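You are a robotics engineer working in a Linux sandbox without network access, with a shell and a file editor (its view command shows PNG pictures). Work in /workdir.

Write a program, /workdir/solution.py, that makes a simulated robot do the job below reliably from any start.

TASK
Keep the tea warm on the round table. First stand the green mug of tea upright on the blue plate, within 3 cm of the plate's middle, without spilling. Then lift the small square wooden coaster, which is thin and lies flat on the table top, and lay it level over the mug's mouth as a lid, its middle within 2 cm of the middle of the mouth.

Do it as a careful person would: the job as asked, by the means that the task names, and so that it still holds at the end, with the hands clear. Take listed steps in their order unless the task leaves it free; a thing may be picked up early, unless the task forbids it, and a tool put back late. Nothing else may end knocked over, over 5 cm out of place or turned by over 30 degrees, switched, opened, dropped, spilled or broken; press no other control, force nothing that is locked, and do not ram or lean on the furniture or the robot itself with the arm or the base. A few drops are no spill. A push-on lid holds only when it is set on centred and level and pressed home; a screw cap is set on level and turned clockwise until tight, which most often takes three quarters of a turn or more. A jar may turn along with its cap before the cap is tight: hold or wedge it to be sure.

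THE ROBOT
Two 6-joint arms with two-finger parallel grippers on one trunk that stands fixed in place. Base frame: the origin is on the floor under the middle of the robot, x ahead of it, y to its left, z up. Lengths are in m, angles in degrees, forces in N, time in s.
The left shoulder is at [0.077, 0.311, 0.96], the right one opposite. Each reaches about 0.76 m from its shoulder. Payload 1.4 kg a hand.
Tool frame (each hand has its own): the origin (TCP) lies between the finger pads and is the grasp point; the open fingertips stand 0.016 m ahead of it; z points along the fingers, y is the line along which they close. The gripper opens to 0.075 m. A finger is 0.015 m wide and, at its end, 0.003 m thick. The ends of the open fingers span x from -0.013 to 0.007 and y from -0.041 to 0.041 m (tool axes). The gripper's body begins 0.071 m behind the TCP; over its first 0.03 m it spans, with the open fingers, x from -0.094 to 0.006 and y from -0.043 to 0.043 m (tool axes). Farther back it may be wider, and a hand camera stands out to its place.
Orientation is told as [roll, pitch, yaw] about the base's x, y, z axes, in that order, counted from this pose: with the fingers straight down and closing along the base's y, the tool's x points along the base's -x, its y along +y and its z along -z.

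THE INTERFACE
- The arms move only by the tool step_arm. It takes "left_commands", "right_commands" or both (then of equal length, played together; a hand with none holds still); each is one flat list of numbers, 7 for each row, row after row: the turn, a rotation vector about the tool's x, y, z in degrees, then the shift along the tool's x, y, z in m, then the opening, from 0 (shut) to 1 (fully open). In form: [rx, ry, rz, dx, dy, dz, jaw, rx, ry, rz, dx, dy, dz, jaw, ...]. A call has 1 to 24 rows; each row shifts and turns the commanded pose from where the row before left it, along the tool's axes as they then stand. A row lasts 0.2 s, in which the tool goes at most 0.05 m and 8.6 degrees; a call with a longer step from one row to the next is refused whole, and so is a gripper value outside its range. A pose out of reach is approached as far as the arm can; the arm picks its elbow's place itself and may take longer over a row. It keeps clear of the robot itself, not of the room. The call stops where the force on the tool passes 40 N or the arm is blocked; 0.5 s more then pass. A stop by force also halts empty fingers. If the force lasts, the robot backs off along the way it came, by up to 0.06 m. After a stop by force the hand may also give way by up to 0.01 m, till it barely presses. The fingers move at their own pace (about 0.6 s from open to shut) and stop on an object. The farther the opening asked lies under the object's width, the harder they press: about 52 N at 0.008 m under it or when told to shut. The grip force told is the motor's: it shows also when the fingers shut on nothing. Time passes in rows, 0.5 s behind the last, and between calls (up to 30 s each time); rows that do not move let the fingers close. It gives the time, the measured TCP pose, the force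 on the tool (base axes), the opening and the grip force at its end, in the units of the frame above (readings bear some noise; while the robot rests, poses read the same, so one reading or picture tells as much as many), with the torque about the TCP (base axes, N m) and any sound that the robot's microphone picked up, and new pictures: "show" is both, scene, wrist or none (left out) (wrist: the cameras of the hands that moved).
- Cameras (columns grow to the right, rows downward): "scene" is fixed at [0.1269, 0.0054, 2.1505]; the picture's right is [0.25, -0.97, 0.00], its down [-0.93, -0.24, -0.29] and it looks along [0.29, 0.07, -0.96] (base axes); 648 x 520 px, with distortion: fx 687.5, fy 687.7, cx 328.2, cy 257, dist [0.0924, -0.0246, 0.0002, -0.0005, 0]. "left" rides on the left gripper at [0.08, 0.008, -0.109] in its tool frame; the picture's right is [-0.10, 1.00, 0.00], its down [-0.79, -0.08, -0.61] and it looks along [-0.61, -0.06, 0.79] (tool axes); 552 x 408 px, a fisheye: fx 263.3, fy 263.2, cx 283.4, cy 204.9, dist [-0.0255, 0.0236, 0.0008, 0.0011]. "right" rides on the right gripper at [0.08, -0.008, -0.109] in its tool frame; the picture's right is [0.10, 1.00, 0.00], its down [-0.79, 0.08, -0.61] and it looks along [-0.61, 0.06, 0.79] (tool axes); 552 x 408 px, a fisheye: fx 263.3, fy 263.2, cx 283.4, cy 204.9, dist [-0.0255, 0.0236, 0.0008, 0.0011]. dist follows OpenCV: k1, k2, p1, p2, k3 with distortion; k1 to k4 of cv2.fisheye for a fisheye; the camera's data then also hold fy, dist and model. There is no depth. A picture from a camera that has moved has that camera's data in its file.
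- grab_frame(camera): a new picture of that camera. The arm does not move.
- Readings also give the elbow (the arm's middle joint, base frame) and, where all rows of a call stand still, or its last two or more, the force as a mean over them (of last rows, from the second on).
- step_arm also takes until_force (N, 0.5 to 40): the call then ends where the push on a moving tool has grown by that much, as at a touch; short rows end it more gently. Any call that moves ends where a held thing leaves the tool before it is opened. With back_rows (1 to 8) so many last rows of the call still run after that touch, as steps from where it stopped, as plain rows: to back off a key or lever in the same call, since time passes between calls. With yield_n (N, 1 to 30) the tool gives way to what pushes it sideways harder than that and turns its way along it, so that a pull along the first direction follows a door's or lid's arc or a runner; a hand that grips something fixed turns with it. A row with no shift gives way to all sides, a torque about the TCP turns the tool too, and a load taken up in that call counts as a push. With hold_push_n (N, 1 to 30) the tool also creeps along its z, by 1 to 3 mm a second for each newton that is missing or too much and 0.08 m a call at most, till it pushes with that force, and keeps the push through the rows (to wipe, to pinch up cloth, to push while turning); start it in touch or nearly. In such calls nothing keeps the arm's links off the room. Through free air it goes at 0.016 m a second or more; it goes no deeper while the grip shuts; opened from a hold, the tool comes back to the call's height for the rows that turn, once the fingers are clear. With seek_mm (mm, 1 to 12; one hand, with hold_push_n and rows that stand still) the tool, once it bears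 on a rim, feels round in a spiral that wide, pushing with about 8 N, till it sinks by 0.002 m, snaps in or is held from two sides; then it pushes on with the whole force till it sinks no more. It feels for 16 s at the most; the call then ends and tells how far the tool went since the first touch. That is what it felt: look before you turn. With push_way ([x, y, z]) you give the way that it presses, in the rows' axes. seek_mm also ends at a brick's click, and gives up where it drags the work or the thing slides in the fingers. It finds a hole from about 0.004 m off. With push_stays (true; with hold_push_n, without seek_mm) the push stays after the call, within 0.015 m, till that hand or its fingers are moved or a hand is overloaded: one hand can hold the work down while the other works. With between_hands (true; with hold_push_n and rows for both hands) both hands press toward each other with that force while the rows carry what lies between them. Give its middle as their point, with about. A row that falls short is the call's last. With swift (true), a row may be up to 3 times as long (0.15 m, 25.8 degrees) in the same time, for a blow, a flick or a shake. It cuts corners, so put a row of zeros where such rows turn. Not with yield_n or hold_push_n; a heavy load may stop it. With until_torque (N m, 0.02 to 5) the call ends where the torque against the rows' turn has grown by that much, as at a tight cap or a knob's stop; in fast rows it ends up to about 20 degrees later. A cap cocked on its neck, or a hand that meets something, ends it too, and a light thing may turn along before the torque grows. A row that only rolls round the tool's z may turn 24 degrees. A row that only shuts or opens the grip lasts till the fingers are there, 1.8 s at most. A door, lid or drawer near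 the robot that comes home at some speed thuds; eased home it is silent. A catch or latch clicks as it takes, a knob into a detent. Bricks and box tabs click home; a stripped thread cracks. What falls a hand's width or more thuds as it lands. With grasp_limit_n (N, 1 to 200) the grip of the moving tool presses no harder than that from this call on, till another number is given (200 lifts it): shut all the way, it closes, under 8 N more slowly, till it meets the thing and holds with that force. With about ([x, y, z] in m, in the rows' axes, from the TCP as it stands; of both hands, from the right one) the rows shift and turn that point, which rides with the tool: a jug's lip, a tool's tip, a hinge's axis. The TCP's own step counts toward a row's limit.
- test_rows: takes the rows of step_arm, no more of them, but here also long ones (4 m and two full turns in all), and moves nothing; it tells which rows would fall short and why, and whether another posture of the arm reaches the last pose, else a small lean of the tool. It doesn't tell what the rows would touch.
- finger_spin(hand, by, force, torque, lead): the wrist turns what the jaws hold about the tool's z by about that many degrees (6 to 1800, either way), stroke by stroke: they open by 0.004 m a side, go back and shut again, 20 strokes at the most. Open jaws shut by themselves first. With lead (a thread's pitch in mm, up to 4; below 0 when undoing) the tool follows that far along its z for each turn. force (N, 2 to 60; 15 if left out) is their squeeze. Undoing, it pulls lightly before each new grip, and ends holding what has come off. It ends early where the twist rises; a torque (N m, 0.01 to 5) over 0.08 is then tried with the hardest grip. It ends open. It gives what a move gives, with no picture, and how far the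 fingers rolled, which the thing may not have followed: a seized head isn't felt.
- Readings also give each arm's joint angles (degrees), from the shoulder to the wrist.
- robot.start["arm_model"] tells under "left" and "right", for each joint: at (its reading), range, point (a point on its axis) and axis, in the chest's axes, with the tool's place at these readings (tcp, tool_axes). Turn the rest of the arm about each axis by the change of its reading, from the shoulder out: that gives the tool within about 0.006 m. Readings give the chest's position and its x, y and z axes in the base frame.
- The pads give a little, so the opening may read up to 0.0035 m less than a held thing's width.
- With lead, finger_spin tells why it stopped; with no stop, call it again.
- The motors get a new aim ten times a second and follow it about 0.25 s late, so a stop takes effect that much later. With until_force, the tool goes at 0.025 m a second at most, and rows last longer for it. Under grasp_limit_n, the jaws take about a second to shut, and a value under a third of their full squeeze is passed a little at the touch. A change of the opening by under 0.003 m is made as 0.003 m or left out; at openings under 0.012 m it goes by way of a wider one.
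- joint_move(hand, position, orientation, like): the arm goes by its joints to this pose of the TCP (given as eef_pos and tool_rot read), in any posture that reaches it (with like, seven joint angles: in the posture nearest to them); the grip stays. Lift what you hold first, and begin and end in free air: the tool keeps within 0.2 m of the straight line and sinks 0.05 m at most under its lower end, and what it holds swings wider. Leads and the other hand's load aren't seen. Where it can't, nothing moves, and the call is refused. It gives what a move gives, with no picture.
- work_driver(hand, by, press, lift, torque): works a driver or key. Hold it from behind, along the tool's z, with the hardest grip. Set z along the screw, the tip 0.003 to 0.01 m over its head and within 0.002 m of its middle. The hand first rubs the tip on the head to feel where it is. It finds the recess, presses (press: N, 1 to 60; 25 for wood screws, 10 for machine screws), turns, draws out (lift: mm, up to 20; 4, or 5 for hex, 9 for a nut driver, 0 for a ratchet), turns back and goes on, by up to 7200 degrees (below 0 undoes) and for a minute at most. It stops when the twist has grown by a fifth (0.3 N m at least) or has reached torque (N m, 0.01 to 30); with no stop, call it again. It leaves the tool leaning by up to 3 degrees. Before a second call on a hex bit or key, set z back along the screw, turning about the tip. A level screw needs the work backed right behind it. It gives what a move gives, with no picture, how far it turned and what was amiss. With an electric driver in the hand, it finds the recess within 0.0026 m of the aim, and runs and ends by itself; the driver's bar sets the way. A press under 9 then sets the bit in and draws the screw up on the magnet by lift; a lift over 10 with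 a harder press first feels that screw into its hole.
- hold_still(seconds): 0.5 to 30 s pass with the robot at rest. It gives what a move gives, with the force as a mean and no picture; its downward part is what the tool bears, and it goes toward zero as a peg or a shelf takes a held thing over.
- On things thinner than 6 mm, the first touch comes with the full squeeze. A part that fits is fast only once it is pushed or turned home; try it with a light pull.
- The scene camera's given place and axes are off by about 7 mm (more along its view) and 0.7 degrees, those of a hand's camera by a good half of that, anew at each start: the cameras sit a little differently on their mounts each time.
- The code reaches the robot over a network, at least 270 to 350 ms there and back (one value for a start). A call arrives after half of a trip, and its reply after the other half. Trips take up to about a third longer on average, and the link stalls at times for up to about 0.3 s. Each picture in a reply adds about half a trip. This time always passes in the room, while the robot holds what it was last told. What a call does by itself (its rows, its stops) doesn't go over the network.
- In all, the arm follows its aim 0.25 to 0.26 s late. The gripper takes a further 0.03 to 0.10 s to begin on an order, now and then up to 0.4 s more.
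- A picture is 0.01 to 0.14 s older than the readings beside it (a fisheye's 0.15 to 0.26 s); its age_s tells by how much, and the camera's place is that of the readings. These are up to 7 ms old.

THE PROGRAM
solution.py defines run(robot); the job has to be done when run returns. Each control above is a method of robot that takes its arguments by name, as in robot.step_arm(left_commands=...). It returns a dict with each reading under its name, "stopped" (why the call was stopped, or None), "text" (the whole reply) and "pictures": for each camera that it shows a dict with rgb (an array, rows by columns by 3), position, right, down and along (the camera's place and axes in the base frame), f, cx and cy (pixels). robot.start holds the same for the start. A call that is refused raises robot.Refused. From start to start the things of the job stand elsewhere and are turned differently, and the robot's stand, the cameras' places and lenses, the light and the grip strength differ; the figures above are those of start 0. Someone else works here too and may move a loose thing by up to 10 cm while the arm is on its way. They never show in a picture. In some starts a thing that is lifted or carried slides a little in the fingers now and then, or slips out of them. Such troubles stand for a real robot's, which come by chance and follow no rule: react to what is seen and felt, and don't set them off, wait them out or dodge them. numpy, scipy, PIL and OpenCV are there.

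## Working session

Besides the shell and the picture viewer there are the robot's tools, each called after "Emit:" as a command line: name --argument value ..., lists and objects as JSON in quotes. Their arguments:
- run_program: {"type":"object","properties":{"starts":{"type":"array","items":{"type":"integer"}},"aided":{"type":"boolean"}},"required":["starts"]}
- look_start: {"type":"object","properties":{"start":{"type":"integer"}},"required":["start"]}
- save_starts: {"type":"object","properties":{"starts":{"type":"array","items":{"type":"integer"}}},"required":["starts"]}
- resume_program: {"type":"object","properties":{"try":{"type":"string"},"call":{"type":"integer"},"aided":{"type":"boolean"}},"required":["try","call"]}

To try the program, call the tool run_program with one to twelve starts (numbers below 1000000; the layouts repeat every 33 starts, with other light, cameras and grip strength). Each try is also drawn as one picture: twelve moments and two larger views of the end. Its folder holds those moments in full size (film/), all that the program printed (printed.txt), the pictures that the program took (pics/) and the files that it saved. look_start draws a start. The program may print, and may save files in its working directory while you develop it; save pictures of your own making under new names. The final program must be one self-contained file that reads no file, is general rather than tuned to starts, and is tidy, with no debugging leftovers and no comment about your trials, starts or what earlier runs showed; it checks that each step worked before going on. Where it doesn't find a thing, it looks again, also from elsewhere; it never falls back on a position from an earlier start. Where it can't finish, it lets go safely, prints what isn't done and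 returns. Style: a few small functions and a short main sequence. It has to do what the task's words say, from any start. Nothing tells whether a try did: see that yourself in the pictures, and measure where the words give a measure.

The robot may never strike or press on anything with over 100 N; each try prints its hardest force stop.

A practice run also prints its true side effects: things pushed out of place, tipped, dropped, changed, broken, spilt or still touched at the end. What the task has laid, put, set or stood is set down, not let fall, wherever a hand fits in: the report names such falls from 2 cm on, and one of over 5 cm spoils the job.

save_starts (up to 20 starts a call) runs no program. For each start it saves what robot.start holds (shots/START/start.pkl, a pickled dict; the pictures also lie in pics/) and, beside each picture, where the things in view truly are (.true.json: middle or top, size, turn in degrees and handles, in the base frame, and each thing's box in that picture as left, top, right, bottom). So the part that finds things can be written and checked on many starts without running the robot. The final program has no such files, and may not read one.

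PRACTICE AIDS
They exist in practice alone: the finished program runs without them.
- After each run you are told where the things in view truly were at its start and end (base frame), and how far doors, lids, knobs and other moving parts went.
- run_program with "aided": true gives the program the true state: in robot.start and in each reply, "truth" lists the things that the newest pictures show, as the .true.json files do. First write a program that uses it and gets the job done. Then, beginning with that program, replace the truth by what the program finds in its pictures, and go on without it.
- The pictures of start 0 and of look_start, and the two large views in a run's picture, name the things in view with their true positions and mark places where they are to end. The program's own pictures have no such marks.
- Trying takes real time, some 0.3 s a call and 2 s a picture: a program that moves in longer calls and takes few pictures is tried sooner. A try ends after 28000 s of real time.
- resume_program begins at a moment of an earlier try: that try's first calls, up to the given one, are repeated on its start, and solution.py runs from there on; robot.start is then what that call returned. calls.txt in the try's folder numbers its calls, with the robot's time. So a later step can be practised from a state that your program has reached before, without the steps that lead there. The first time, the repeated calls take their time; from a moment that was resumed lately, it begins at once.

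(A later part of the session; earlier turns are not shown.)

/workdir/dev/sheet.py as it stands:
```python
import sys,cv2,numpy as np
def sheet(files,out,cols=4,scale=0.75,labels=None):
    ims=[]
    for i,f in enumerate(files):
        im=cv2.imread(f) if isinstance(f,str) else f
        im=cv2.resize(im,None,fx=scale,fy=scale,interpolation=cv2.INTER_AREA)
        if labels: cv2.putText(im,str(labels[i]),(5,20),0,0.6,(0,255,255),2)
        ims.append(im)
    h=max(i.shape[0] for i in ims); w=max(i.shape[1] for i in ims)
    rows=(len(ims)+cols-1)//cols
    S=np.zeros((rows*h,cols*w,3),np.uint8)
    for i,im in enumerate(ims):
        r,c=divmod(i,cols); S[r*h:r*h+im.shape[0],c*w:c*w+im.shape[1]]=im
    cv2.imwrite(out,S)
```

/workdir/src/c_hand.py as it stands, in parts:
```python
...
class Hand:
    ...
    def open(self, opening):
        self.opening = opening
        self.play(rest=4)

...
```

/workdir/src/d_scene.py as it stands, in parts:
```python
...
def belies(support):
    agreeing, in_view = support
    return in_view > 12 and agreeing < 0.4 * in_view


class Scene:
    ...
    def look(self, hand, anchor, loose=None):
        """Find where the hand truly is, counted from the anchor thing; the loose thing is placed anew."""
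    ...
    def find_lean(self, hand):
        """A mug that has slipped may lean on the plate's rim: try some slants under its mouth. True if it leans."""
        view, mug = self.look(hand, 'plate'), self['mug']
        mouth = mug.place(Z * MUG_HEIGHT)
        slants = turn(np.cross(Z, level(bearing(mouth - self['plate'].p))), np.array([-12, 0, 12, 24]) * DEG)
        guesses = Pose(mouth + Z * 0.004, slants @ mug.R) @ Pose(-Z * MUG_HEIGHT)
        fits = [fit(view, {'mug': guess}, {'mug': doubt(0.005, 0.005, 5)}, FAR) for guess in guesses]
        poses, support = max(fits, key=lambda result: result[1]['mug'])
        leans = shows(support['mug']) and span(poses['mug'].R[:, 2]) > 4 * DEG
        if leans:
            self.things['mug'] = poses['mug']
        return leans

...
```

```bash
cd /workdir && cat src/e_plan.py src/f_steps.py
```

```text
# ---------------------------------------------------------------- planning

HEADINGS = np.arange(-180, 180, 5) * DEG
WALL_DIPS, PINCH_DIPS, LID_DIPS = np.arange(25, 59, 3) * DEG, np.arange(0, 17, 4) * DEG, np.arange(0, 7, 2) * DEG
PAD, PAD_FROM_MIDDLE = np.array([-0.0015, 0, 0.009]), 0.053
CLEARANCE, BESIDE_PLATE = 0.012, PLATE_RADIUS + MUG_RADIUS + 0.01


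def wall_grips():
    """The mug in tool axes, for each dip, when its left or right wall is pinched well above the tea."""
    dip = WALL_DIPS[:, None]
    slant = FINGER_WIDTH * np.sin(dip)
    depth = np.minimum(0.033, (0.042 - slant) * np.tan(dip))
    end = vector((depth / np.tan(dip) - slant) / 2, [0.035, -0.035], MUG_HEIGHT - depth)
    return (Pose(end, attitude(0, dip)) @ Pose(-FINGER_END)).inverse()


def corner_grip(heading, roll):
    """The coaster in tool axes when level fingers pinch its corner; heading 0 runs along its diagonal."""
    pad = vector(1, 1, 0) * PAD_FROM_MIDDLE / np.sqrt(2) + Z * COASTER_THICK / 2
    return (Pose(pad, attitude(225 * DEG + heading, 0, roll)) @ Pose(-PAD)).inverse()


def over(place, grip, slant=np.eye(3)):
    """Tool poses, one for each heading, that have the gripped thing at this place: upright, or at this slant."""
    return Pose(place, slant @ turn(Z, HEADINGS)) @ grip.inverse().each()


def wrist_yaw(hand, poses):
    return abs(hand.joints(poses)[0][..., 4])


def mug_comfort(scene, hand, poses, ignore=('mug', 'handle')):
    return np.minimum(scene.comfort(hand, poses, ignore=ignore), hand.ease(poses + Z * 0.05))


def plate_middle(scene):
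    return scene['plate'].p + Z * PLATE_FLOOR


def delivery(scene, hand):
    """How well the hand could stand the mug on the plate with each grip."""
    return mug_comfort(scene, hand, over(plate_middle(scene), wall_grips())).max(-1, keepdims=True)


def plan_mug(scene, hands):
    """The hand and its pose to take the mug; if no hand reaches both mug and plate, one to bring it nearer."""
    mug = scene['mug']
    poses = over(mug.p, wall_grips(), mug.R)
    dry = (poses.place(FINGER_END) - mug.place(Z * TEA_LEVEL))[..., 2] / 0.005
    take = np.minimum([mug_comfort(scene, hand, poses, ['mug']) for hand in hands], dry)
    put = np.array([delivery(scene, hand) for hand in hands])
    both = np.minimum(take, put)
    scores = both if both.max() > min(0.5, put.max() - 0.3) else take
    turned = np.array([wrist_yaw(hand, poses) for hand in hands])
    side, *choice = peak(np.minimum(scores, 1.5) + WALL_DIPS[:, None, None] - 0.5 * turned)
    if scores[(side, *choice)] < 0:
        raise Setback('the mug or the plate is out of reach')
    return hands[side], poses[tuple(choice)]


def plan_handover(scene, hand):
    """A free place near the plate from which the mug can be brought on."""
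    ring = scene['plate'].p + np.vstack([circle(PLATE_RADIUS + gap, 24) for gap in (0.075, 0.11)])
    free = ((scene.inset(ring) > 0.065) & (span(ring - scene['table'].p) > TRAY_RADIUS + 0.09)
            & (span(ring - scene['coaster'].p) > 0.14))
    if not free.any():
        raise Setback('there is no free place for the mug')
    both = hand, max(scene.hands, key=lambda other: delivery(scene, other).max())
    return max(ring[free], key=lambda place: min(mug_comfort(scene, h, over(place, hand.grip)).max() for h in both))


def plan_mug_place(scene, hand):
    """Where the held mug goes: on the plate, unless another grip or hand would reach that far better."""
    poses = over(plate_middle(scene), hand.grip)
    best = max(delivery(scene, other).max() for other in scene.hands)
    if mug_comfort(scene, hand, poses).max() < min(0.2, best - 0.5):
        poses = over(plan_handover(scene, hand), hand.grip)
    return poses[np.argmax(mug_comfort(scene, hand, poses) - 0.6 * wrist_yaw(hand, poses))] @ hand.grip


def plan_carry(scene, start, goal):
    """Poses for the mug on its way, just clear of the table and the plate, so that a slip is a short fall."""
    way, twist = start.p - goal.p, bearing(goal.R.T @ start.R[:, 0])
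    left = np.r_[1, np.arange(0, max(span(way) - 0.02, 0.01), 0.05)[::-1] / span(way)]
    places = goal.p + np.outer(left, way)
    under = np.interp(span(places - scene['plate'].p), (0, 0.05, BESIDE_PLATE, 0.2), (PLATE_FLOOR, PLATE_RIM, PLATE_RIM, 0))
    places[:, 2] = TABLE_TOP + under + CLEARANCE
    return Pose(places, goal.R @ turn(Z, left * twist))


def lid_grip(grip):
    """The point of the held coaster that goes over the mug's axis: a little aside, to let the lower finger in."""
    tip = grip.inverse().place(finger(1, 0)[[0, 2]])
    nearest = tip[span(tip).argmin()]
    aside = np.clip(MUG_RADIUS + 0.009 - span(nearest), 0, 0.009)
    return grip @ Pose(-aside * level(bearing(nearest)))


def dipped(poses, point, dips):
    """Level tool poses with the fingers tipped down about this point of the tool, once for each dip."""
    pivots = poses.place(point)
    return Pose(pivots, turn(np.cross(Z, poses.R[..., 2]), dips)) @ (poses + -pivots)


def lid_poses(scene, hand, grip):
    """Tool poses that have the held coaster on the mug's rim, and how well they suit."""
    poses = dipped(over(scene['mug'].p + Z * MUG_HEIGHT, lid_grip(grip)), PAD + Z * 0.09, LID_DIPS)
    comfort = np.minimum(scene.comfort(hand, poses), hand.ease(poses + (Z * 0.04 - poses.R[..., 2] * 0.03)))
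    return poses, np.minimum(comfort, 1.2) + 0.02 * comfort - 5 * LID_DIPS[:, None]


def pinch_poses(scene, hand, grip, coasters):
    """Tool poses that pinch the corners of these coaster poses, and how well they suit."""
    corners = coasters.each() @ Pose(np.zeros(3), turn(Z, np.arange(4) * 90 * DEG))
    poses = dipped(corners @ grip.inverse(), PAD, PINCH_DIPS)
    back = poses + -0.045 * poses.R[..., 2]
    comfort = np.min([scene.comfort(hand, poses), hand.ease(back), hand.ease(back + Z * 0.08)], axis=0)
    return poses, np.minimum(comfort, 1.5) - abs(PINCH_DIPS - 8 * DEG)[:, None, None]


def pinch_ways(scene):
    """All ways to hold the coaster by a corner, with how well each could lay it on the mug."""
    grips = [corner_grip(heading * DEG, roll * DEG) for heading in np.arange(-75, 76, 7.5) for roll in (90, -90)]
    ways = [(hand, grip, lid_poses(scene, hand, grip)[1].max()) for hand in scene.hands for grip in grips]
    return [way for way in ways if way[2] > 0]


def plan_pinch(scene):
    """The hand, its pose and its grip to pinch the coaster as it lies, or None if it has to be slid first."""
    best = 0.5, None
    for hand, grip, lay in pinch_ways(scene):
        poses, comfort = pinch_poses(scene, hand, grip, scene['coaster'][None])
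        score = min(comfort.max(), lay + 0.3) + 0.1 * (comfort.max() + lay)
        if score > best[0]:
            dip, _, corner = peak(comfort)
            best = score, (hand, poses[dip, 0, corner], poses[0, 0, corner].inverse() @ scene['coaster'])
    return best[1]


def plan_edge(scene):
    """The place on the table's edge to slide the coaster to."""
    coaster, plate = scene['coaster'], scene['plate'].p
    outward = level(np.arange(130, 231, 2) * DEG)
    corner = abs(outward @ coaster.R).sum(-1) / np.sqrt(2)
    inset = np.clip(PAD_FROM_MIDDLE * corner - 0.023, 0.015, 0.026)
    places = scene['table'].p + outward * (TABLE_RADIUS - inset)[:, None]
    pinches = [np.minimum(pinch_poses(scene, hand, grip, Pose(places, coaster.R))[1].max((0, 2)), lay + 0.3)
               for hand, grip, lay in pinch_ways(scene)]
    passing = span(np.linspace(coaster.p, places, 12)[2:] - plate).min(0) - min(0.135, span(coaster.p - plate) - 0.01)
    clear = np.minimum(passing / 0.02, (span(places - plate) - 0.16) / 0.015)
    scores = np.minimum(np.max([0 * clear, *pinches], axis=0), clear.clip(max=1.3))
    best = np.argmax(scores - 2 * span(places - coaster.p))
    if scores[best] < 0.3:
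        raise Setback("no place on the table's edge suits the coaster")
    return places[best]


def plan_press(scene, edge):
    """The hand, and its first pose, to slide the coaster to the edge with a fingertip."""
    inward = (scene['table'].p - edge) / span(scene['table'].p - edge)
    ends = np.array([scene['coaster'].p, edge]) + 0.008 * inward + Z * COASTER_THICK
    dips = np.arange(35, 71, 5)[:, None, None] * DEG
    rolls = np.arange(-90, 91, 45)[:, None] * DEG
    poses = Pose(ends[:, None, None, None], attitude(HEADINGS, dips, rolls)) @ Pose(-FINGER_END)
    scores = np.array([np.minimum(scene.comfort(hand, poses + Z * 0.01, 0), hand.ease(poses + Z * 0.07)).min(0)
                       for hand in scene.hands])
    turned = np.array([wrist_yaw(hand, poses).max(0) for hand in scene.hands])
    side, *choice = peak(np.minimum(scores, 1) - 0.3 * (abs(rolls) + abs(dips - 60 * DEG) + turned))
    if scores[(side, *choice)] < 0.2:
        raise Setback('the coaster is out of reach')
    return scene.hands[side], poses[(0, *choice)]


# ---------------------------------------------------------------- the steps

LOOKOUTS = ((0.33, 0.43, 1.03, 20, 58), (0.38, 0.37, 1.08, 35, 55), (0.30, 0.47, 0.99, 35, 55))


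def station(hand, x, y, z, heading, dip):
    """A pose on the hand's own side, the fingers turned inward and down by so many degrees."""
    return Pose(vector(x, y * hand.outward, z), attitude(-heading * hand.outward * DEG, dip * DEG))


def travel(scene, hand, goal):
    """Swing to a pose, as high over the things as they call for."""
    middles, radii, _ = hull(hand.opening)
    if hand.held:
        corners = hand.grip.place(body(hand.held)[0])
        middles, radii = np.vstack([middles, corners]), np.r_[radii, np.zeros(len(corners))]
    ends = Pose(np.array([hand.pose.p, goal.p, goal.p]), np.array([hand.pose.R, goal.R, goal.R]))
    for height in np.arange(TABLE_TOP, TABLE_TOP + 0.26, 0.02):
        stops = ends + np.outer(np.maximum(height - ends.p[:, 2], 0) * [1, 1, 0], Z)
        path = hand.forward(np.linspace(*hand.wanted(stops[:2]), 30)) + hand.error.p
        if (scene.room(path.each().place(middles)) - radii).min() > 0.03:
            break
    hand.trim, hand.load = np.zeros(6), hand.weight
    hand.drive(stops, 0.04, learn=False)


def calibrate(scene, hand):
    """Find how the camera sits on the hand, from the open fingers seen against the table."""
    travel(scene, hand, station(hand, 0.46, 0.22, 1.0, 15, 76))
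    view = hand.picture()
    view.pose = hand.mount
    doubts = {'fingers': doubt(), 'camera': doubt(0.004, 0.004, 0.25, 0.25)}
    poses, support = fit(view, {'fingers': Pose(np.zeros(3))}, doubts, NEAR)
    if shows(support['fingers']):
        hand.mount = poses['camera']


def steer(scene, hand, goal, anchor, tolerance, pace=0.02):
    """Bring the hand, or the thing it holds, to a pose; with an anchor thing, look after each move."""
    def miss():
        rest = goal.inverse() @ (hand.pose @ hand.grip if hand.held else hand.pose)
        return max(np.linalg.norm(rest.p), 0.1 * np.linalg.norm(rotvec(rest.R)))

    for _ in range(5):
        if miss() < tolerance:
            return
        hand.move(goal @ hand.grip.inverse() if hand.held else goal, pace)
        if anchor:
            scene.look(hand, anchor)
    if miss() > 2 * tolerance:
        raise Setback(f'the {hand.side} hand stays {miss() * 1000:.0f} mm off its goal')


def pinch(hand, name, grip, thickest):
    """Shut the fingers, make sure that the thing is between them, and take its weight."""
    hand.open(0)
    if not 0.001 < hand.gap < thickest:
        raise Setback(f'the fingers have missed the {name}')
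    hand.relax()
    hand.held, hand.grip, hand.taken_at = name, grip, hand.reading
    hand.bear(hand.weight)


def lower(hand, drop):
    """Go down gently until the held thing rests."""
    hand.move(hand.pose + -Z * (drop + (0 if hand.load else 0.004)), 0.006, learn=False)
    if hand.load:
        hand.bear(0.0)
    hand.way_out = Z * 0.06 if hand.held == 'mug' else -0.06 * hand.pose.R[:, 2]


def let_go(hand):
    way_out, hand.way_out, hand.held = hand.way_out, None, None
    hand.relax()
    if hand.gap > 0.001:
        hand.open(GRIP_OPENING)
    hand.move(hand.goal + way_out, 0.015, learn=False)


def set_down(scene, hand, height, anchor):
    """Lower the held thing till it is seen to rest at this height, and let go."""
    for _ in range(3):
        lower(hand, scene[hand.held].p[2] - height)
        scene.look(hand, anchor)
        if scene[hand.held].p[2] - height < 0.005:
            break
    let_go(hand)


def put_back(scene):
    """Return the held thing to where it was taken."""
    hand = scene.carrier
    place = hand.true(hand.taken_at)
    travel(scene, hand, place + Z * 0.05)
    hand.move(place + Z * 0.012, 0.01)
    lower(hand, hand.pose.p[2] - place.p[2])
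    let_go(hand)


def take_mug(scene):
    hand, grasp = plan_mug(scene, scene.hands)
    hand.opening = GRIP_OPENING
    travel(scene, hand, grasp + (Z * 0.08 - 0.04 * grasp.R[:, 2]))
    if span(scene['mug'].p - scene['plate'].p) < PLATE_RADIUS + 2 * MUG_RADIUS and scene.find_lean(hand):
        hand, grasp = plan_mug(scene, [hand])
        travel(scene, hand, grasp + (0.08 * scene['mug'].R[:, 2] - 0.04 * grasp.R[:, 2]))
    scene.look(hand, 'mug')
    hand.way_out = 0.06 * scene['mug'].R[:, 2]
    steer(scene, hand, grasp + 0.045 * scene['mug'].R[:, 2], 'mug', 0.007)
    steer(scene, hand, grasp, 'mug', 0.004)
    pinch(hand, 'mug', grasp.inverse() @ scene['mug'], 0.02)
    return hand


def move_mug(scene):
    """Carry the mug, with halts to check the grip. If it slides in the fingers, set it down to be taken anew."""
    hand = scene.carrier or take_mug(scene)
    goal, firm = plan_mug_place(scene, hand), hand.gap
    way = plan_carry(scene, hand.pose @ hand.grip, goal)
    over_table, first = span(way.p - scene['plate'].p) >= BESIDE_PLATE, 0
    for halt in sorted({0, *np.flatnonzero(over_table), len(way.p) - 1}):
        hand.drive(way[first:halt + 1] @ hand.grip.inverse(), 0.02)
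        scene.look(hand, 'plate')
        if halt > 0 and over_table[halt] and hand.gap < firm - 0.0015:
            return set_down(scene, hand, TABLE_TOP, 'plate')
        steer(scene, hand, way[halt], 'plate', 0.006)
        first = halt + 1
    set_down(scene, hand, goal.p[2], 'plate')


def slide_coaster(scene):
    """Press on the coaster with a fingertip and draw it, in ever shorter strokes, part way over the edge."""
    edge = plan_edge(scene)
    hand, touch = plan_press(scene, edge)
    hand.opening = 0
    travel(scene, hand, touch + Z * 0.08)
    scene.look(hand, 'coaster')
    hand.way_out = Z * 0.06
    steer(scene, hand, touch + Z * 0.025, 'coaster', 0.006)
    hand.move(touch, 0.01, learn=False)
    hand.bear(-scene.press)
    scene.press = min(scene.press + 2, HARDEST_PRESS)
    for _ in range(12):
        tip = hand.pose.place(FINGER_END)
        rest = edge - scene['coaster'].p
        if span(rest) < 0.012 and abs(scene.inset(scene['coaster'].p) - scene.inset(edge)) < 0.003:
            break
        if span(tip - scene['coaster'].p) > 0.035:
            raise Setback("the coaster doesn't follow the finger")
        hand.move(hand.goal + rest * min(0.8, 0.06 / span(rest)), 0.012, learn=False)
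        scene.things['coaster'] += (hand.pose.place(FINGER_END) - tip) * [1, 1, 0]
        scene.look(hand, 'table', loose='coaster')
    let_go(hand)


def take_coaster(scene):
    hand, grasp, grip = plan_pinch(scene)
    back = -0.04 * grasp.R[:, 2]
    hand.opening = GRIP_OPENING
    travel(scene, hand, grasp + back + Z * 0.1)
    scene.look(hand, 'coaster')
    hand.way_out = back
    steer(scene, hand, grasp + back + Z * 0.05, 'coaster', 0.006)
    steer(scene, hand, grasp + back + Z * 0.002, None, 0.005)
    steer(scene, hand, grasp + Z * 0.002, None, 0.003, 0.01)
    pinch(hand, 'coaster', grip, 0.012)
    hand.move(hand.goal + Z * 0.035, 0.01)
    hand.move(hand.goal + (Z * 0.015 - back * [1, 1, 0]), 0.015)
    scene.look(hand, 'table')
    return hand


def lay_lid(scene):
    hand = scene.carrier or take_coaster(scene)
    poses, comfort = lid_poses(scene, hand, hand.grip)
    rest = poses[peak(comfort)]
    travel(scene, hand, rest + Z * 0.05)
    scene.look(hand, 'mug')
    goal = rest @ hand.grip
    steer(scene, hand, goal + Z * 0.03, 'mug', 0.008)
    steer(scene, hand, goal + Z * CLEARANCE, 'mug', 0.004)
    set_down(scene, hand, goal.p[2], 'mug')


def withdraw(scene, lookout):
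    """Clear the view: empty hands go off the table, a full one back over where it took its thing."""
    for hand in scene.hands:
        if hand.way_out is not None and not hand.held:
            let_go(hand)
        goal = hand.true(hand.taken_at) + Z * 0.05 if hand.held else station(hand, *lookout)
        if np.linalg.norm(goal.p - hand.goal.p) > 0.001:
            travel(scene, hand, goal)


def next_step(scene):
    """What is to be done next, or None when the job is done."""
    if not scene.plated:
        if scene.lidded:
            raise Setback('the mug has its lid on but stands off the middle of the plate')
        return put_back if scene.held == 'coaster' else move_mug
    if scene.lidded and span(scene['coaster'].p - scene['mug'].p) < 0.017:
        return None
    if scene.held or plan_pinch(scene):
        return lay_lid
    if scene.lidded:
        raise Setback("the lid lies off the middle and can't be taken again")
    return slide_coaster


def give_up(scene):
    if scene.held:
        with suppress(Setback, scene.robot.Refused):
            put_back(scene)
    with suppress(Setback, scene.robot.Refused):
        withdraw(scene, LOOKOUTS[0])
    print('Not done:', 'the lid on the mug.' if scene.plated else 'the mug on the plate, and the lid on the mug.')


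def run(robot):
    scene, setbacks = Scene(robot), 0
    for hand in scene.hands:
        with suppress(Setback, robot.Refused):
            calibrate(scene, hand)
    for _ in range(24):
        try:
            withdraw(scene, LOOKOUTS[setbacks // 2 % len(LOOKOUTS)])
            scene.survey()
            step = next_step(scene)
            if step is None:
                print('Done: the mug stands on the plate with the coaster on it as a lid.')
                return
            step(scene)
        except (Setback, robot.Refused) as trouble:
            setbacks += 1
            print('Setback:', trouble)
    give_up(scene)
```

```bash
cd /workdir && cat dev/hooks.py build.sh dev/rep.py dev/lib.py
```

```text
# ================= development hooks
import pickle, time, traceback
np.set_printoptions(precision=1, suppress=True, linewidth=200)
LOG, COUNT, MOVES = [], {}, []
import builtins
_dev = open('dev.txt', 'w')
def print(*a, **k):
    builtins.print(*a, file=_dev, flush=True)
    if str(a[0]).startswith(('Setback', 'Not done')): builtins.print(*a)


class Proxy:
    def __init__(s, robot):
        s.r, s.n, s.start, s.Refused, s.last = robot, 0, robot.start, robot.Refused, robot.start
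        s.truth = {t['name']: t for t in robot.start.get('truth', [])}

    def __getattr__(s, name):
        def call(**kw):
            s.n += 1
            r = getattr(s.r, name)(**kw)
            if 'time' in r: s.last = r
            for l in r.get('text', '').split('\n'):
                if 'out of reach' in l: print('      !!', s.n, l[:400])
            s.truth.update({t['name']: t for t in r.get('truth', [])})
            for cam, p in (r.get('pictures') or {}).items():
                p['file'] = '%03d_%s' % (s.n, cam); p['k'] = COUNT[cam] = COUNT.get(cam, 0) + 1
            return r
        return call


def P(p): return (np.array(p.p), np.array(p.R))
def mm(v): return np.round(np.array(v) * 1000).astype(int)


_fit = fit
def fit(view, poses, doubts, reaches, pivot=None):
    out, sup = _fit(view, poses, doubts, reaches, pivot)
    LOG.append(dict(lens={k: v for k, v in view.lens.items() if k != 'rgb'}, cam=P(view.pose), clear=np.packbits(view.clear > 0.5),
                    poses={n: P(p) for n, p in poses.items()}, doubts=doubts, reaches=reaches, pivot=pivot,
                    out={n: P(p) for n, p in out.items()}, sup=sup, ctx=dict(CTX)))
    return out, sup


CTX = {}
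_look = Scene.look
def look(s, hand, anchor, loose=None):
    n = len(LOG); before = hand.error
    CTX.update(side=hand.side, anchor=anchor, held=hand.held, gap=hand.gap, mount=P(hand.mount))
    try:
        return _look(s, hand, anchor, loose)
    finally:
        fs = LOG[n:]
        if fs:
            fs[0]['reading'] = P(hand.reading); fs[0]['truth'] = dict(s.robot.truth)
        miss = hand.pose.p - hand.goal.p
        print('   look', fs and fs[0]['lens']['file'], anchor, 'err', mm(hand.error.p), rotvec(hand.error.R) / DEG, 'chg', mm(hand.error.p - before.p), 'miss', mm(miss), rotvec(hand.pose.R @ hand.goal.R.T) / DEG,
              '|'.join(' '.join('%s%d/%d' % (k[0], *v) for k, v in f['sup'].items()) for f in fs),
              ('held %s tilt %s grip %s' % (mm(s[hand.held].p), s[hand.held].R[:2, 2] / DEG, mm(hand.grip.p)) if hand.held else ''),
              ('inset %.1f' % (1000 * s.inset(s[loose].p)) if loose else ''))
        CTX.clear()
Scene.look = look

_play = Hand.play
def play(s, aims=(), pace=0.03, rest=0, show='none'):
    a0, m0 = s.aim, s.joints(s.reading)[0]
    try:
        _play(s, aims, pace, rest, show)
    finally:
        MOVES.append(dict(n=s.robot.n, side=s.side, a0=a0, m0=m0, a1=s.aim, m1=s.joints(s.reading)[0], load=s.load, brace=s.bracing(s.aim), pace=pace, aims=np.array(aims), held=s.held, who=traceback.extract_stack()[-3].name))
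        if show == 'none':
            r = s.reply; st = [f.name for f in traceback.extract_stack()[:-1]]
            print('%3d t%.0f' % (s.robot.n, r['time']), s.side[0], '/'.join(st[st.index('_run') + 1 if '_run' in st else -3:][-3:]), mm(s.pose.p), 'miss', mm(s.pose.p - s.goal.p), 'F', r[s.side + '_wrist_force'], 'gap %.4f' % s.gap, 'trim', s.trim / DEG, r['stopped'] or '', 'q', s.joints(s.reading)[0] / DEG,
                  *[l for l in r['text'].split('\n') if ':' not in l or not l.startswith(('time', 'left', 'right', 'chest'))])
Hand.play = play

_survey = Scene.survey
def survey(s):
    n = len(LOG)
    try:
        _survey(s)
    finally:
        print('SURVEY', {k: (mm(v.p).tolist(), round(float(bearing(v.R[:, 0]) / DEG))) for k, v in s.things.items()}, 'inset', 'coaster' in s.things and mm(s.inset(s['coaster'].p)),
              ' '.join('%s%d/%d' % (k[0], *v) for f in LOG[n:] for k, v in f['sup'].items()))
        if s.robot.truth: print('TRUTH', {k: (t.get('centre', t.get('top')), t.get('yaw'), t.get('tilt')) for k, t in s.robot.truth.items() if k in ('green mug', 'waffle plate', 'wooden coaster')})
Scene.survey = survey

_calibrate = calibrate
def calibrate(scene, hand):
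    m = hand.mount
    _calibrate(scene, hand)
    print('   CAL', hand.side, mm(hand.mount.p - m.p), rotvec(hand.mount.R @ m.R.T) / DEG, LOG[-1]['sup'])

_next_step = next_step
def next_step(scene):
    return None if MUG_ONLY and scene.plated else _next_step(scene)
MUG_ONLY = True

_find_lean = Scene.find_lean
def find_lean(s, hand):
    r = _find_lean(s, hand)
    print('NOTE lean', r, mm(s['mug'].p), s['mug'].R[:2, 2] / DEG, ' '.join('%d/%d' % f['sup']['mug'] for f in LOG[-4:]), 'true tilt', s.robot.truth.get('green mug', {}).get('tilt'))
    return r
Scene.find_lean = find_lean

_pinch = pinch
def pinch(hand, name, grip, thickest):
    _pinch(hand, name, grip, thickest)
    if name == 'mug': print('NOTE dip %.0f gap %.4f' % (-np.arcsin(hand.pose.R[2, 2]) / DEG, hand.gap))

SCENE = []
_init = Scene.__init__
def init(s, robot):
    _init(s, robot); SCENE.append(s)
Scene.__init__ = init
DROP = {2499: 0.125, 2408: 0.115, 2492: 0.105, 2558: 0.095, 2641: 0.08, 2538: 0.06, 2669: 0.04, 2775: 0.11}
_drive = Hand.drive
def drive(s, goals, pace, learn=True):
    k = int(round(s.robot.start['left_eef_pos'][0] * 1e4))
    if s.held == 'mug' and k in DROP:
        plate = SCENE[0]['plate'].p; end = (goals[-1] @ s.grip).p; now = (s.pose @ s.grip).p
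        if span(end - plate) < 0.01 and span(now - plate) > 0.13:
            r = DROP.pop(k); part = 1 - r / span(now - plate)
            _drive(s, (s.pose + (end - now) * [1, 1, 0] * part)[None], pace)
            print('NOTE drop at', r)
            s.held = None; s.open(0.016); s.load = 0.0; s.relax(); s.opening = 0.04
            raise Setback('test drop')
    _drive(s, goals, pace, learn)
Hand.drive = drive

_run = run
def run(robot):
    t0 = time.process_time()
    try:
        _run(Proxy(robot))
    finally:
        print('cpu %.0f s' % (time.process_time() - t0))
        pickle.dump(MOVES, open('moves.pkl', 'wb'))
        pickle.dump(LOG, open('log.pkl', 'wb'))
#!/bin/bash
cd /workdir; cat src/[a-z]_*.py > solution.py; [ "$1" = final ] || cat dev/hooks.py >> solution.py; python3 -m py_compile solution.py && wc -l solution.py
"""summary of a batch from dev.txt"""
import sys,glob,re
for d in sorted(glob.glob('/workdir/runs/%03d_*'%int(sys.argv[1]))):
    L=open(d+'/dev.txt').read().split('\n')
    z=[]; gap=None; last=None
    for l in L:
        m=re.search(r'gap ([\d.]+)',l)
        if m: gap=float(m[1])*1000
        m=re.search(r'held \[ *(-?\d+) +(-?\d+) +(\d+)\]',l)
        if m:
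            if last is None or abs(gap-last)>0.35: z.append('g%.1f'%gap); last=gap
            z.append(str(int(m[3])-780))
        m=re.search(r'inset (-?[\d.]+)$',l)
        if m and ' table ' in l: z.append('i'+m[1].split('.')[0])
        if l.startswith('Setback'): z.append('['+l[9:]+']')
        if l.startswith('NOTE'): z.append('<'+l[5:]+'>'); last=gap
        if l.startswith('SURVEY'): z.append('|')
        if l.startswith(('Done','Not')): z.append(l[:8])
    print(d[18:],' '.join(z))
import sys,time,pickle,glob,os; sys.path.insert(0,'/workdir/dev')
from sheet import sheet
exec(''.join(open(f).read() for f in sorted(glob.glob('/workdir/src/[a-z]_*.py'))))
np.set_printoptions(precision=1,suppress=True,linewidth=220)
def mm(v): return np.round(np.array(v)*1000,1)
def rundir(n):
    a,*b=str(n).split('_'); return glob.glob('/workdir/runs/%03d_start%s'%(int(a),b[0] if b else '*'))[0]
def logs(n): return pickle.load(open(rundir(n)+'/log.pkl','rb'))
import json,functools
@functools.lru_cache(None)
def picindex(n,cam):
    return sorted(glob.glob('%s/pics/*_%s.png'%(rundir(n),cam)))
def picfile(n,f):
    cam=f['lens']['file'].split('_')[1]
    if 'k' in f['lens']: return picindex(n,cam)[f['lens']['k']]
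    names=sorted({g['lens']['file'] for g in logs(n) if g['lens']['file'].endswith(cam)})
    return picindex(n,cam)[1+names.index(f['lens']['file'])]
def mkview(n,f,mask=True):
    rgb=cv2.imread(picfile(n,f))[...,::-1]
    v=View({**f['lens'],'rgb':rgb}); v.pose=Pose(*f['cam'])
    if mask: v.clear=np.float32(np.unpackbits(f['clear'])[:v.clear.size].reshape(v.clear.shape))
    return v
def poses_of(d): return {k:Pose(*p) for k,p in d.items()}
def draw(v,poses,im=None,S=2,colour=None):
    if im is None:
        im=np.float32(v.lens['rgb'][...,::-1]); im[v.clear<0.5]=im[v.clear<0.5]*0.75+[30,0,20]
        im=cv2.resize(np.uint8(im),None,fx=S,fy=S,interpolation=cv2.INTER_CUBIC)
    keep=v.pose; v.pose=poses.get('camera',v.pose)
    for name,p in poses.items():
        if name=='camera': continue
        pts,pull,miss,w,sh=match(v,name,p,3)
        for px,m,ww,s in zip(v.pixels(pts),miss,w,sh):
            if s>0 and np.all(abs(px)<2000):
                cv2.circle(im,tuple(np.int32((px+0.5)*S-0.5)),1,colour or ((0,255,0) if ww>0.5*s and abs(m)<1.5 else (0,0,255)),-1)
    v.pose=keep
    return im
```

```bash
cd /workdir && cat dev/t25.py; ls runs | tail -40; python3 dev/rep.py 21
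```

```text
exec(open('dev/lib.py').read())
import collections
R=collections.defaultdict(list)
for d in sorted(glob.glob('runs/0[12][0-9]_*')):
    if int(d[5:8])<int(sys.argv[1]) or not os.path.exists(d+'/log.pkl'): continue
    n=d[5:8]+'_'+d.split('start')[1]; G={}
    for f in logs(n):
        if f['ctx'] and 'camera' in f['doubts']: G.setdefault(f['lens']['file'],[]).append(f)
    for k,g in G.items():
        f=max(g,key=lambda f:sum(np.sqrt(p) for p,_ in f['sup'].values())); a=f['ctx']['anchor']
        if a=='table':
            if f['doubts']['coaster'][0]>0.01: a='coaster'
        ag,iv=f['sup'][a]
        if iv>12: R[a].append((ag/iv,'%s:%s'%(n,k[:3])))
        R['around'].append((sum(x for m,(x,_) in f['sup'].items() if m!=a or m=='table'),'%s:%s'%(n,k[:3])))
for a,v in R.items():
    v.sort(); seen=collections.Counter(); out=[]
    for r,k in v:
        seen[k.split(':')[0]]+=1
        if seen[k.split(':')[0]]<=1: out.append('%.2f(%s)'%(r,k))
    print(a,len(v),' '.join(out[:22]))
017_start16
017_start17
017_start18
017_start20
017_start24
017_start26
017_start28
017_start29
017_start31
017_start7
017_start9
018_start10
018_start12
018_start13
018_start14
018_start15
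018_start18
018_start29
018_start31
018_start4
018_start5
018_start6
018_start8
019_start12
019_start18
019_start31
020_start12
020_start18
020_start29
020_start3
020_start31
020_start9
021_start12
021_start18
021_start20
021_start24
021_start3
021_start31
021_start5
021_start9
start12 | <dip 49 gap 0.0083> g7.8 7 10 12 10 33 <drop at 0.105> [a pose is out of reach] | [the left hand doesn't see the plate where it was] | [the left hand doesn't see the plate where it was] | [the left hand doesn't see the plate where it was] | [the left hand doesn't see the plate where it was] | [the left hand doesn't see the plate where it was] | [the left hand doesn't see the plate where it was] | [the left hand doesn't see the plate where it was] | [the left hand doesn't see the plate where it was] | [the left hand doesn't see the plate where it was] | [the left hand doesn't see the plate where it was] | [the left hand doesn't see the plate where it was] | [the left hand doesn't see the plate where it was] | [the left hand doesn't see the plate where it was] | [the left hand doesn't see the plate where it was] | [the left hand doesn't see the plate where it was] | [the left hand doesn't see the plate where it was] | [the left hand doesn't see the plate where it was] | [the left hand doesn't see the plate where it was] | [the left hand doesn't see the plate where it was] | [the left hand doesn't see the plate where it was] | [the left hand doesn't see the plate where it was] | [the left hand doesn't see the plate where it was] | [the left hand doesn't see the plate where it was] Not done
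start18 | <dip 58 gap 0.0074> 9 13 14 10 29 <drop at 0.095> [test drop] | [the left hand doesn't see the plate where it was] | [the left hand doesn't see the plate where it was] | [the left hand doesn't see the plate where it was] | [the left hand doesn't see the plate where it was] | [the left hand doesn't see the plate where it was] | [the left hand doesn't see the plate where it was] | [the left hand doesn't see the plate where it was] | [the left hand doesn't see the plate where it was] | [the left hand doesn't see the plate where it was] | [the left hand doesn't see the plate where it was] | [the left hand doesn't see the plate where it was] | [the left hand doesn't see the plate where it was] | [the left hand doesn't see the plate where it was] | [the left hand doesn't see the plate where it was] | [the left hand doesn't see the plate where it was] | [the left hand doesn't see the plate where it was] | [the left hand doesn't see the plate where it was] | [the left hand doesn't see the plate where it was] | [the left hand doesn't see the plate where it was] | [the left hand doesn't see the plate where it was] | [the left hand doesn't see the plate where it was] | [the left hand doesn't see the plate where it was] | [the left hand doesn't see the plate where it was] Not done
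start20 | <dip 40 gap 0.0083> 13 10 g7.4 30 <drop at 0.06> [test drop] | <lean True [571  -5 792] [ 0.2 -5.8] 113/126 116/125 28/120 26/116 true tilt 6> <dip 46 gap 0.0085> 27 14 10 | Done: th
start24 | <dip 31 gap 0.0087> 2 15 8 28 <drop at 0.11> [test drop] | <lean True [661 135 797] [-0.5 21.9] 17/93 23/96 85/105 92/107 true tilt 22> <dip 29 gap 0.0071> 22 g6.5 28 19 18 10 | Done: th
start3 | <dip 58 gap 0.0078> 9 14 8 29 <drop at 0.115> [test drop] | <lean True [567 101 797] [ 8.8 18.7] 30/139 35/136 129/138 129/138 true tilt 21> <dip 52 gap 0.0090> g8.6 27 28 15 10 | Done: th
start31 | <dip 48 gap 0.0083> 10 10 9 [the mug has left the fingers] | <dip 55 gap 0.0079> g10.8 4 g3.6 3 5 10 12 2 | <dip 54 gap 0.0070> 8 10 21 4 | <lean False [569  71 780] [0. 0.] 61/99 71/100 69/101 17/105 true tilt 0> <dip 28 gap 0.0082> 5 25 29 <drop at 0.125> [test drop] | <lean True [604  33 792] [-14.3  11.8] 12/88 11/90 77/95 74/95 true tilt 20> <dip 25 gap 0.0092> g7.8 25 24 27 g7.1 15 9 | Done: th
start5 | <dip 34 gap 0.0080> 5 13 7 9 32 <drop at 0.08> [test drop] | <lean True [606  18 798] [ -9.9 -13.2] 106/118 24/116 24/117 20/118 true tilt 17> <dip 44 gap 0.0084> 28 12 15 10 | Done: th
start9 | <dip 48 gap 0.0076> 9 6 10 12 13 10 8 12 14 4 | <dip 25 gap 0.0076> 3 9 30 <drop at 0.04> [test drop] | <lean False [700 -69 786] [0. 0.] 54/90 69/93 66/94 28/89 true tilt 0> [the right hand doesn't see the mug where it was] | <lean False [700 -69 786] [0. 0.] 59/90 72/93 65/94 31/91 true tilt 0> [the right hand doesn't see the mug where it was] | <lean False [700 -69 786] [0. 0.] 59/90 72/92 68/94 30/88 true tilt 0> [the right hand doesn't see the mug where it was] | <lean False [700 -69 786] [0. 0.] 58/91 71/94 64/94 31/91 true tilt 0> [the right hand doesn't see the mug where it was] |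 <lean False [700 -69 786] [0. 0.] 57/91 73/93 66/95 30/91 true tilt 0> <dip 25 gap 0.0083> g7.3 9 27 21 18 8 | Done: th
```

```bash
cd /workdir && sed -i "s/f\['doubts'\]\['coaster'\]\[0\]/f['doubts'].get('coaster',[0])[0]/" dev/t25.py && python3 dev/t25.py 17
```

```text
mug 347 0.21(020_31:156) 0.37(021_9:091) 0.49(020_9:050) 0.54(017_16:071) 0.55(017_9:107) 0.55(017_20:068) 0.55(018_14:066) 0.56(017_29:046) 0.57(017_26:072) 0.57(017_11:011) 0.58(018_4:074) 0.61(017_24:081) 0.61(017_31:053) 0.63(017_28:013) 0.63(018_10:070) 0.63(018_29:099) 0.63(017_18:013) 0.64(018_31:069) 0.65(017_17:088) 0.65(017_7:067) 0.66(018_8:105) 0.67(019_31:069)
around 1075 28.21(017_26:058) 29.12(018_5:027) 32.19(018_8:105) 32.30(017_11:035) 33.25(021_5:047) 42.20(021_9:123) 42.34(017_17:037) 49.65(018_15:027) 50.42(018_14:052) 52.49(017_24:061) 53.43(018_29:087) 54.42(017_9:064) 56.29(020_9:068) 56.48(017_16:029) 61.52(017_31:161) 63.65(020_31:047) 64.45(019_12:027) 65.61(017_20:077) 66.63(020_12:031) 67.32(018_31:130) 67.83(021_31:092) 69.40(018_12:046)
table 121 0.31(018_15:062) 0.47(018_14:060) 0.49(017_28:073) 0.50(018_18:064) 0.53(017_11:097) 0.53(018_4:068) 0.54(018_10:064) 0.56(017_24:069) 0.56(018_5:076) 0.58(017_18:096) 0.59(018_8:096) 0.62(017_7:063) 0.63(017_9:101) 0.66(019_18:026) 0.69(018_13:062) 0.72(018_6:060) 0.73(018_29:087) 0.74(018_31:118) 0.76(017_17:082) 0.76(017_16:062) 0.77(018_12:087) 0.77(017_26:020)
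plate 333 0.00(019_18:020) 0.04(021_12:059) 0.05(021_18:036) 0.72(021_20:032) 0.72(021_5:036) 0.80(017_31:074) 0.82(017_24:030) 0.83(017_28:024) 0.83(020_9:038) 0.84(017_16:024) 0.84(019_31:097) 0.84(017_29:057) 0.84(017_9:064) 0.85(017_20:022) 0.85(018_31:082) 0.85(018_5:022) 0.85(017_17:024) 0.86(017_26:024) 0.87(017_11:028) 0.87(018_14:022) 0.87(018_15:024) 0.87(018_10:022)
coaster 268 0.00(017_28:038) 0.01(017_18:055) 0.01(017_29:075) 0.01(017_31:086) 0.03(018_5:036) 0.33(017_11:048) 0.40(017_17:050) 0.55(018_15:040) 0.66(017_24:046) 0.72(018_31:094) 0.73(017_26:044) 0.75(017_20:040) 0.76(017_7:054) 0.78(017_16:044) 0.81(017_9:081) 0.81(018_12:075) 0.85(018_6:050) 0.86(018_8:088) 0.89(018_4:058) 0.90(018_18:034) 0.94(018_14:034) 0.94(018_10:038)
```

```bash
cd /workdir && ls runs/017_start11; grep -n -A3 -B3 "look 048" runs/017_start11/printed.txt | cut -c1-260; grep -n -A3 -B3 "look 050" runs/017_start17/printed.txt | cut -c1-260; cat dev/ov.py
```

```text
calls.txt
film
film.png
log.pkl
moves.pkl
pics
printed.txt
solution.py
47- 45 t88 r slide_coaster/move/drive [ 657 -307  803] miss [0 1 0] F [-4.4, 0.3, 1.9] gap 0.0000 trim [-0.1  0.1 -0.1 -0.   0.1  0.1]  q [ -2.5  64.9 -37.7 117.2   5.   -3. ]
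48- 46 t90 r bear/move/drive [ 657 -307  803] miss [-1  1  0] F [-8.2, -0.1, 3.4] gap 0.0000 trim [-0.1  0.1 -0.1 -0.   0.1  0.1]  q [ -2.5  65.  -37.7 117.2   5.1  -2.9]
49- 47 t92 r slide_coaster/move/drive [ 606 -294  802] miss [ 6 -3 -1] F [7.1, -1.3, 1.2] gap 0.0000 trim [-0.1  0.1 -0.1 -0.   0.1  0.1]  q [ -1.3  50.7  -9.  101.2   4.3  -1.8]
50:   look 048_right table err [-11   7  11] [-2.1 -4.2  2.2] chg [0 0 0] miss [ 5 -3 -1] [-0.  -1.1  0.1] t84/123 p27/30 m23/34 c23/71|t83/121 p27/30 m24/34 c23/71  inset 125.7
51-Setback: the right hand doesn't see the coaster where it was
52- 49 t95 r withdraw/let_go/relax [ 606 -295  803] miss [ 1 -1  1] F [-0.4, 0.5, -1.1] gap 0.0000 trim [0. 0. 0. 0. 0. 0.]  q [ -1.3  50.6  -9.1 101.4   4.3  -1.8]
53- 50 t97 r let_go/move/drive [ 606 -294  859] miss [ 1  0 -3] F [-2.7, 0.1, -2.6] gap 0.0000 trim [0. 0. 0. 0. 0. 0.]  q [ -1.2  45.7 -14.1 111.7   4.2  -1.7]
49- 47 t89 r slide_coaster/move/drive [ 655 -250  803] miss [0 0 0] F [-11.1, -1.3, 2.2] gap 0.0000 trim [ 0.   0.2 -0.  -0.1 -0.  -0. ]  q [  5.4  61.6 -31.4 110.   -2.9   3. ]
50- 48 t91 r bear/move/drive [ 655 -249  802] miss [ 0  1 -1] F [-4.4, 0.0, 3.3] gap 0.0000 trim [ 0.   0.2 -0.  -0.1 -0.  -0. ]  q [  5.4  61.3 -30.4 109.1  -2.9   2.9]
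51- 49 t93 r slide_coaster/move/drive [ 605 -271  803] miss [5 4 0] F [8.3, 1.0, 1.5] gap 0.0000 trim [ 0.   0.2 -0.  -0.1 -0.  -0. ]  q [ 3.3 48.6 -5.3 95.4 -1.3  1.5]
52:   look 050_right table err [-17  -1   1] [ 0.4  0.2 -1.3] chg [0 0 0] miss [ 5  4 -1] [ 0.5 -1.2  0.1] t104/133 p37/38 m50/76 c29/73|t105/134 p37/38 m49/76 c28/73  inset 102.7
53-Setback: the right hand doesn't see the coaster where it was
54- 51 t96 r withdraw/let_go/relax [ 605 -270  803] miss [0 1 1] F [-4.1, 0.2, -0.2] gap 0.0000 trim [0. 0. 0. 0. 0. 0.]  q [ 3.4 48.4 -4.9 94.8 -1.2  1.6]
55- 52 t98 r let_go/move/drive [ 605 -270  859] miss [ 0  1 -3] F [0.6, 0.2, -3.2] gap 0.0000 trim [0. 0. 0. 0. 0. 0.]  q [  3.5  43.2  -9.7 105.4  -1.3   1.6]
import sys; sys.path.insert(0,'/workdir/dev')
from lib import *
n=sys.argv[1]; L=logs(n); ims=[]; labs=[]
for want in sys.argv[2:]:
    fs=[f for f in L if int(f['lens']['file'][:3])==int(want)]
    if not fs: print('no',want); continue
    groups={}
    for f in fs: groups.setdefault(tuple(f['doubts']),[]).append(f)
    im=None
    for g in groups.values():
        f=max(g,key=lambda f:sum(np.sqrt(p) for p,_ in f['sup'].values())); v=mkview(n,f)
        im=draw(v,poses_of(f['out']),im)
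    ims.append(im if 'scene' in f['lens']['file'] else im[::-1,::-1].copy()); labs.append(f['lens']['file'])
sheet(ims,'/workdir/dev/a.png',int(os.environ.get('C',3)),float(os.environ.get('S',0.62)),labs)
```

```bash
cd /workdir && C=2 S=0.7 python3 dev/ov.py 21_9 91 && cp dev/a.png dev/b.png && C=2 S=0.7 python3 dev/ov.py 17_11 48 && cp dev/a.png dev/c.png && C=2 S=0.7 python3 dev/ov.py 17_17 50 && python3 -c "
import cv2,numpy as np
a=[cv2.imread('/workdir/dev/%s.png'%k) for k in 'bca']
a=[x[:,:int(552*2*0.7)] for x in a]
cv2.imwrite('/workdir/dev/a.png',np.vstack([np.hstack(a[:2]),np.hstack([a[2],a[2]*0])]))"
```

```text
(no output)
```

View /workdir/dev/a.png

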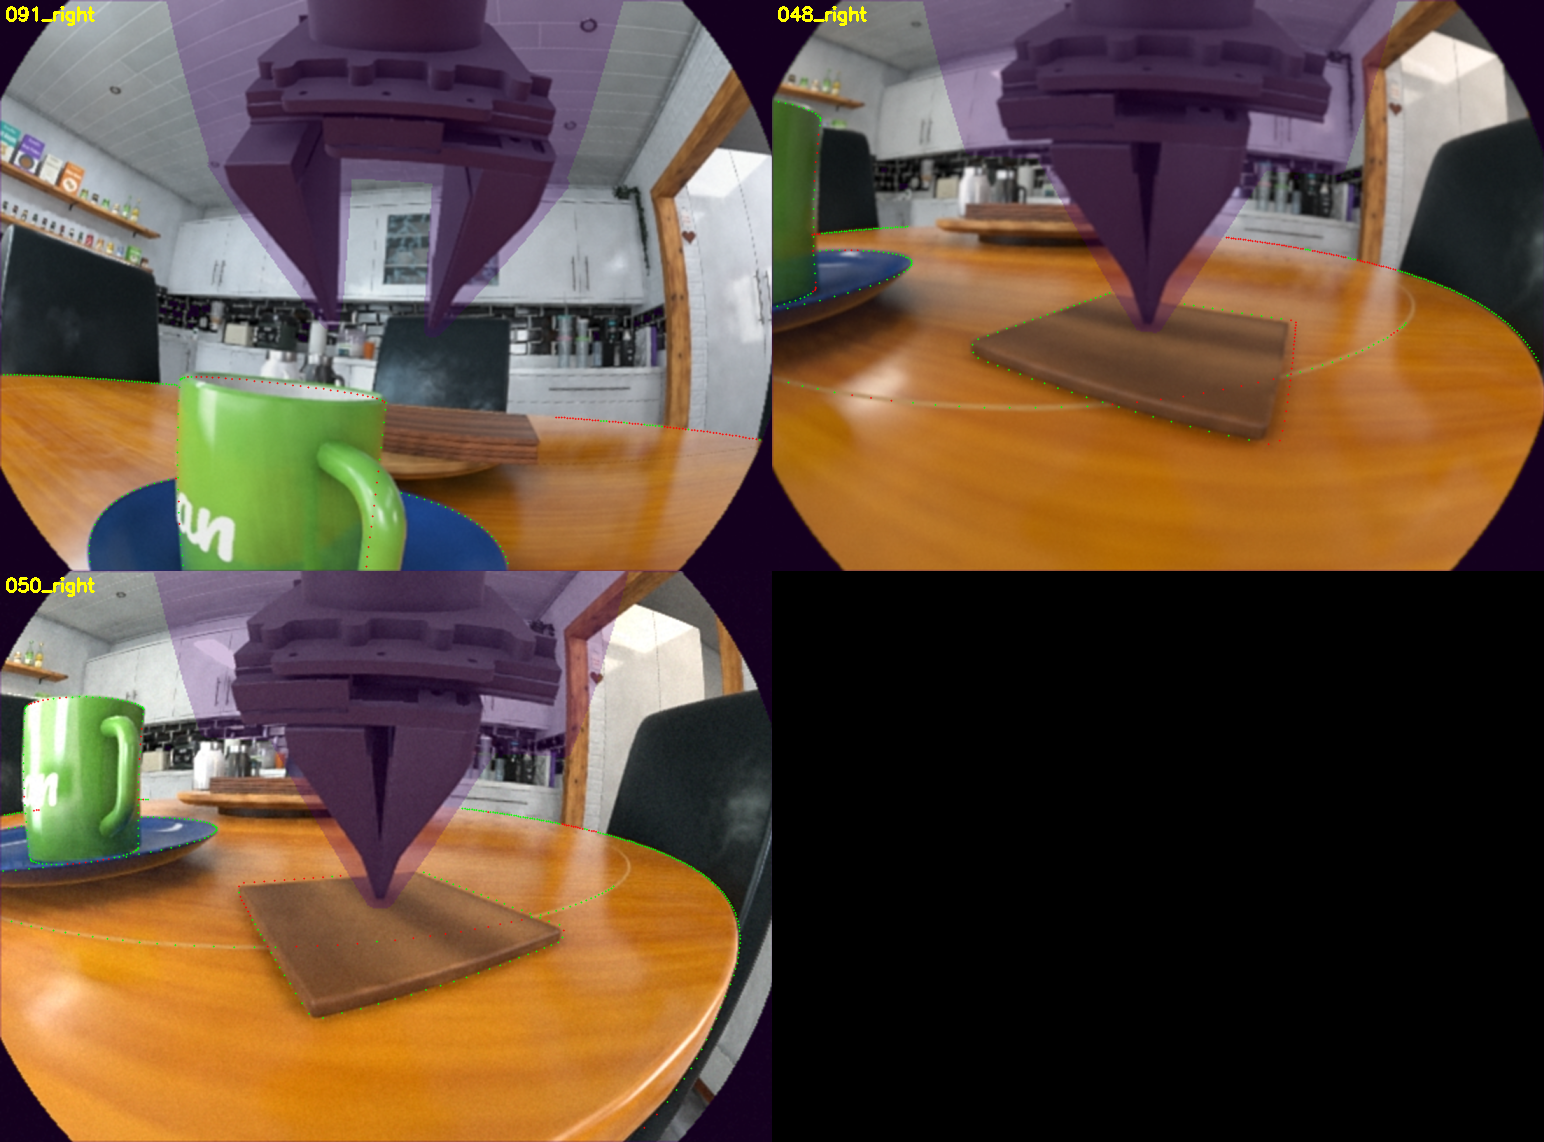

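```bash
cd /workdir && python3 - <<'E'
import re
p='src/d_scene.py'; s=open(p).read()
s=s.replace("return in_view > 12 and agreeing < 0.4 * in_view","return in_view > 12 and agreeing < 0.3 * in_view")
s=s.replace("view, mug = self.look(hand, 'plate'), self['mug']","view, mug = self.look(hand, 'table'), self['mug']")
open(p,'w').write(s)
E
./build.sh
```

```text
1221 solution.py
```

Emit:
run_program --starts '[12,18,9]' --aided true

```text
start 12: the program ran to its end; ended at 201 s after 111 calls; force stops 0; side effects: spilled 8 ml or g; something was spilt; picture: runs/022_start12/film.png
truly, at the start (base frame, m): green mug middle [0.561, 0.208, 0.826], turned -90.0 degrees; waffle plate top [0.546, -0.056, 0.786], turned -5.0 degrees; wooden coaster middle [0.593, -0.24, 0.783], turned -60.0 degrees; side plate middle [0.546, -0.056, 0.79], turned -5.0 degrees
truly, at the end (base frame, m): green mug middle [0.539, -0.074, 0.832], turned -125.0 degrees; waffle plate top [0.545, -0.056, 0.786], turned -6.0 degrees; wooden coaster middle [0.593, -0.24, 0.783], turned -60.0 degrees
truly, parts that move: bamboo turntable turns from 0 (shut) to 360 (open) degrees: 0 at the start, 0 to 0 on the way, 0 at the end
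Setback: the mug has left the fingers
Setback: the mug has left the fingers
Setback: the mug has left the fingers
Setback: the mug has left the fingers

start 18: the program ran to its end; ended at 107 s after 59 calls; force stops 0; side effects: none; picture: runs/022_start18/film.png
truly, at the start (base frame, m): green mug middle [0.562, 0.2, 0.826], turned -90.0 degrees; waffle plate top [0.491, -0.047, 0.786], turned 0.0 degrees; wooden coaster middle [0.562, -0.262, 0.783], turned 156.0 degrees; side plate middle [0.491, -0.047, 0.79], turned 0.0 degrees
truly, at the end (base frame, m): green mug middle [0.492, -0.064, 0.832], turned -73.0 degrees; waffle plate top [0.489, -0.046, 0.786], turned -3.0 degrees; wooden coaster middle [0.562, -0.262, 0.783], turned 156.0 degrees
truly, parts that move: bamboo turntable turns from 0 (shut) to 360 (open) degrees: 0 at the start, 0 to 0 on the way, 0 at the end
Setback: test drop

start 9: the program ran to its end; ended at 159 s after 87 calls; force stops 0; side effects: none; picture: runs/022_start9/film.png
truly, at the start (base frame, m): green mug middle [0.642, 0.15, 0.826], turned -90.0 degrees; waffle plate top [0.73, -0.082, 0.786], turned -100.0 degrees; wooden coaster middle [0.573, -0.295, 0.783], turned 173.0 degrees
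truly, at the end (base frame, m): green mug middle [0.733, -0.096, 0.832], turned -98.0 degrees; waffle plate top [0.729, -0.082, 0.786], turned -100.0 degrees; wooden coaster middle [0.573, -0.295, 0.783], turned 173.0 degrees
truly, parts that move: bamboo turntable turns from 0 (shut) to 360 (open) degrees: 0 at the start, 0 to 0 on the way, 0 at the end
Setback: test drop
```

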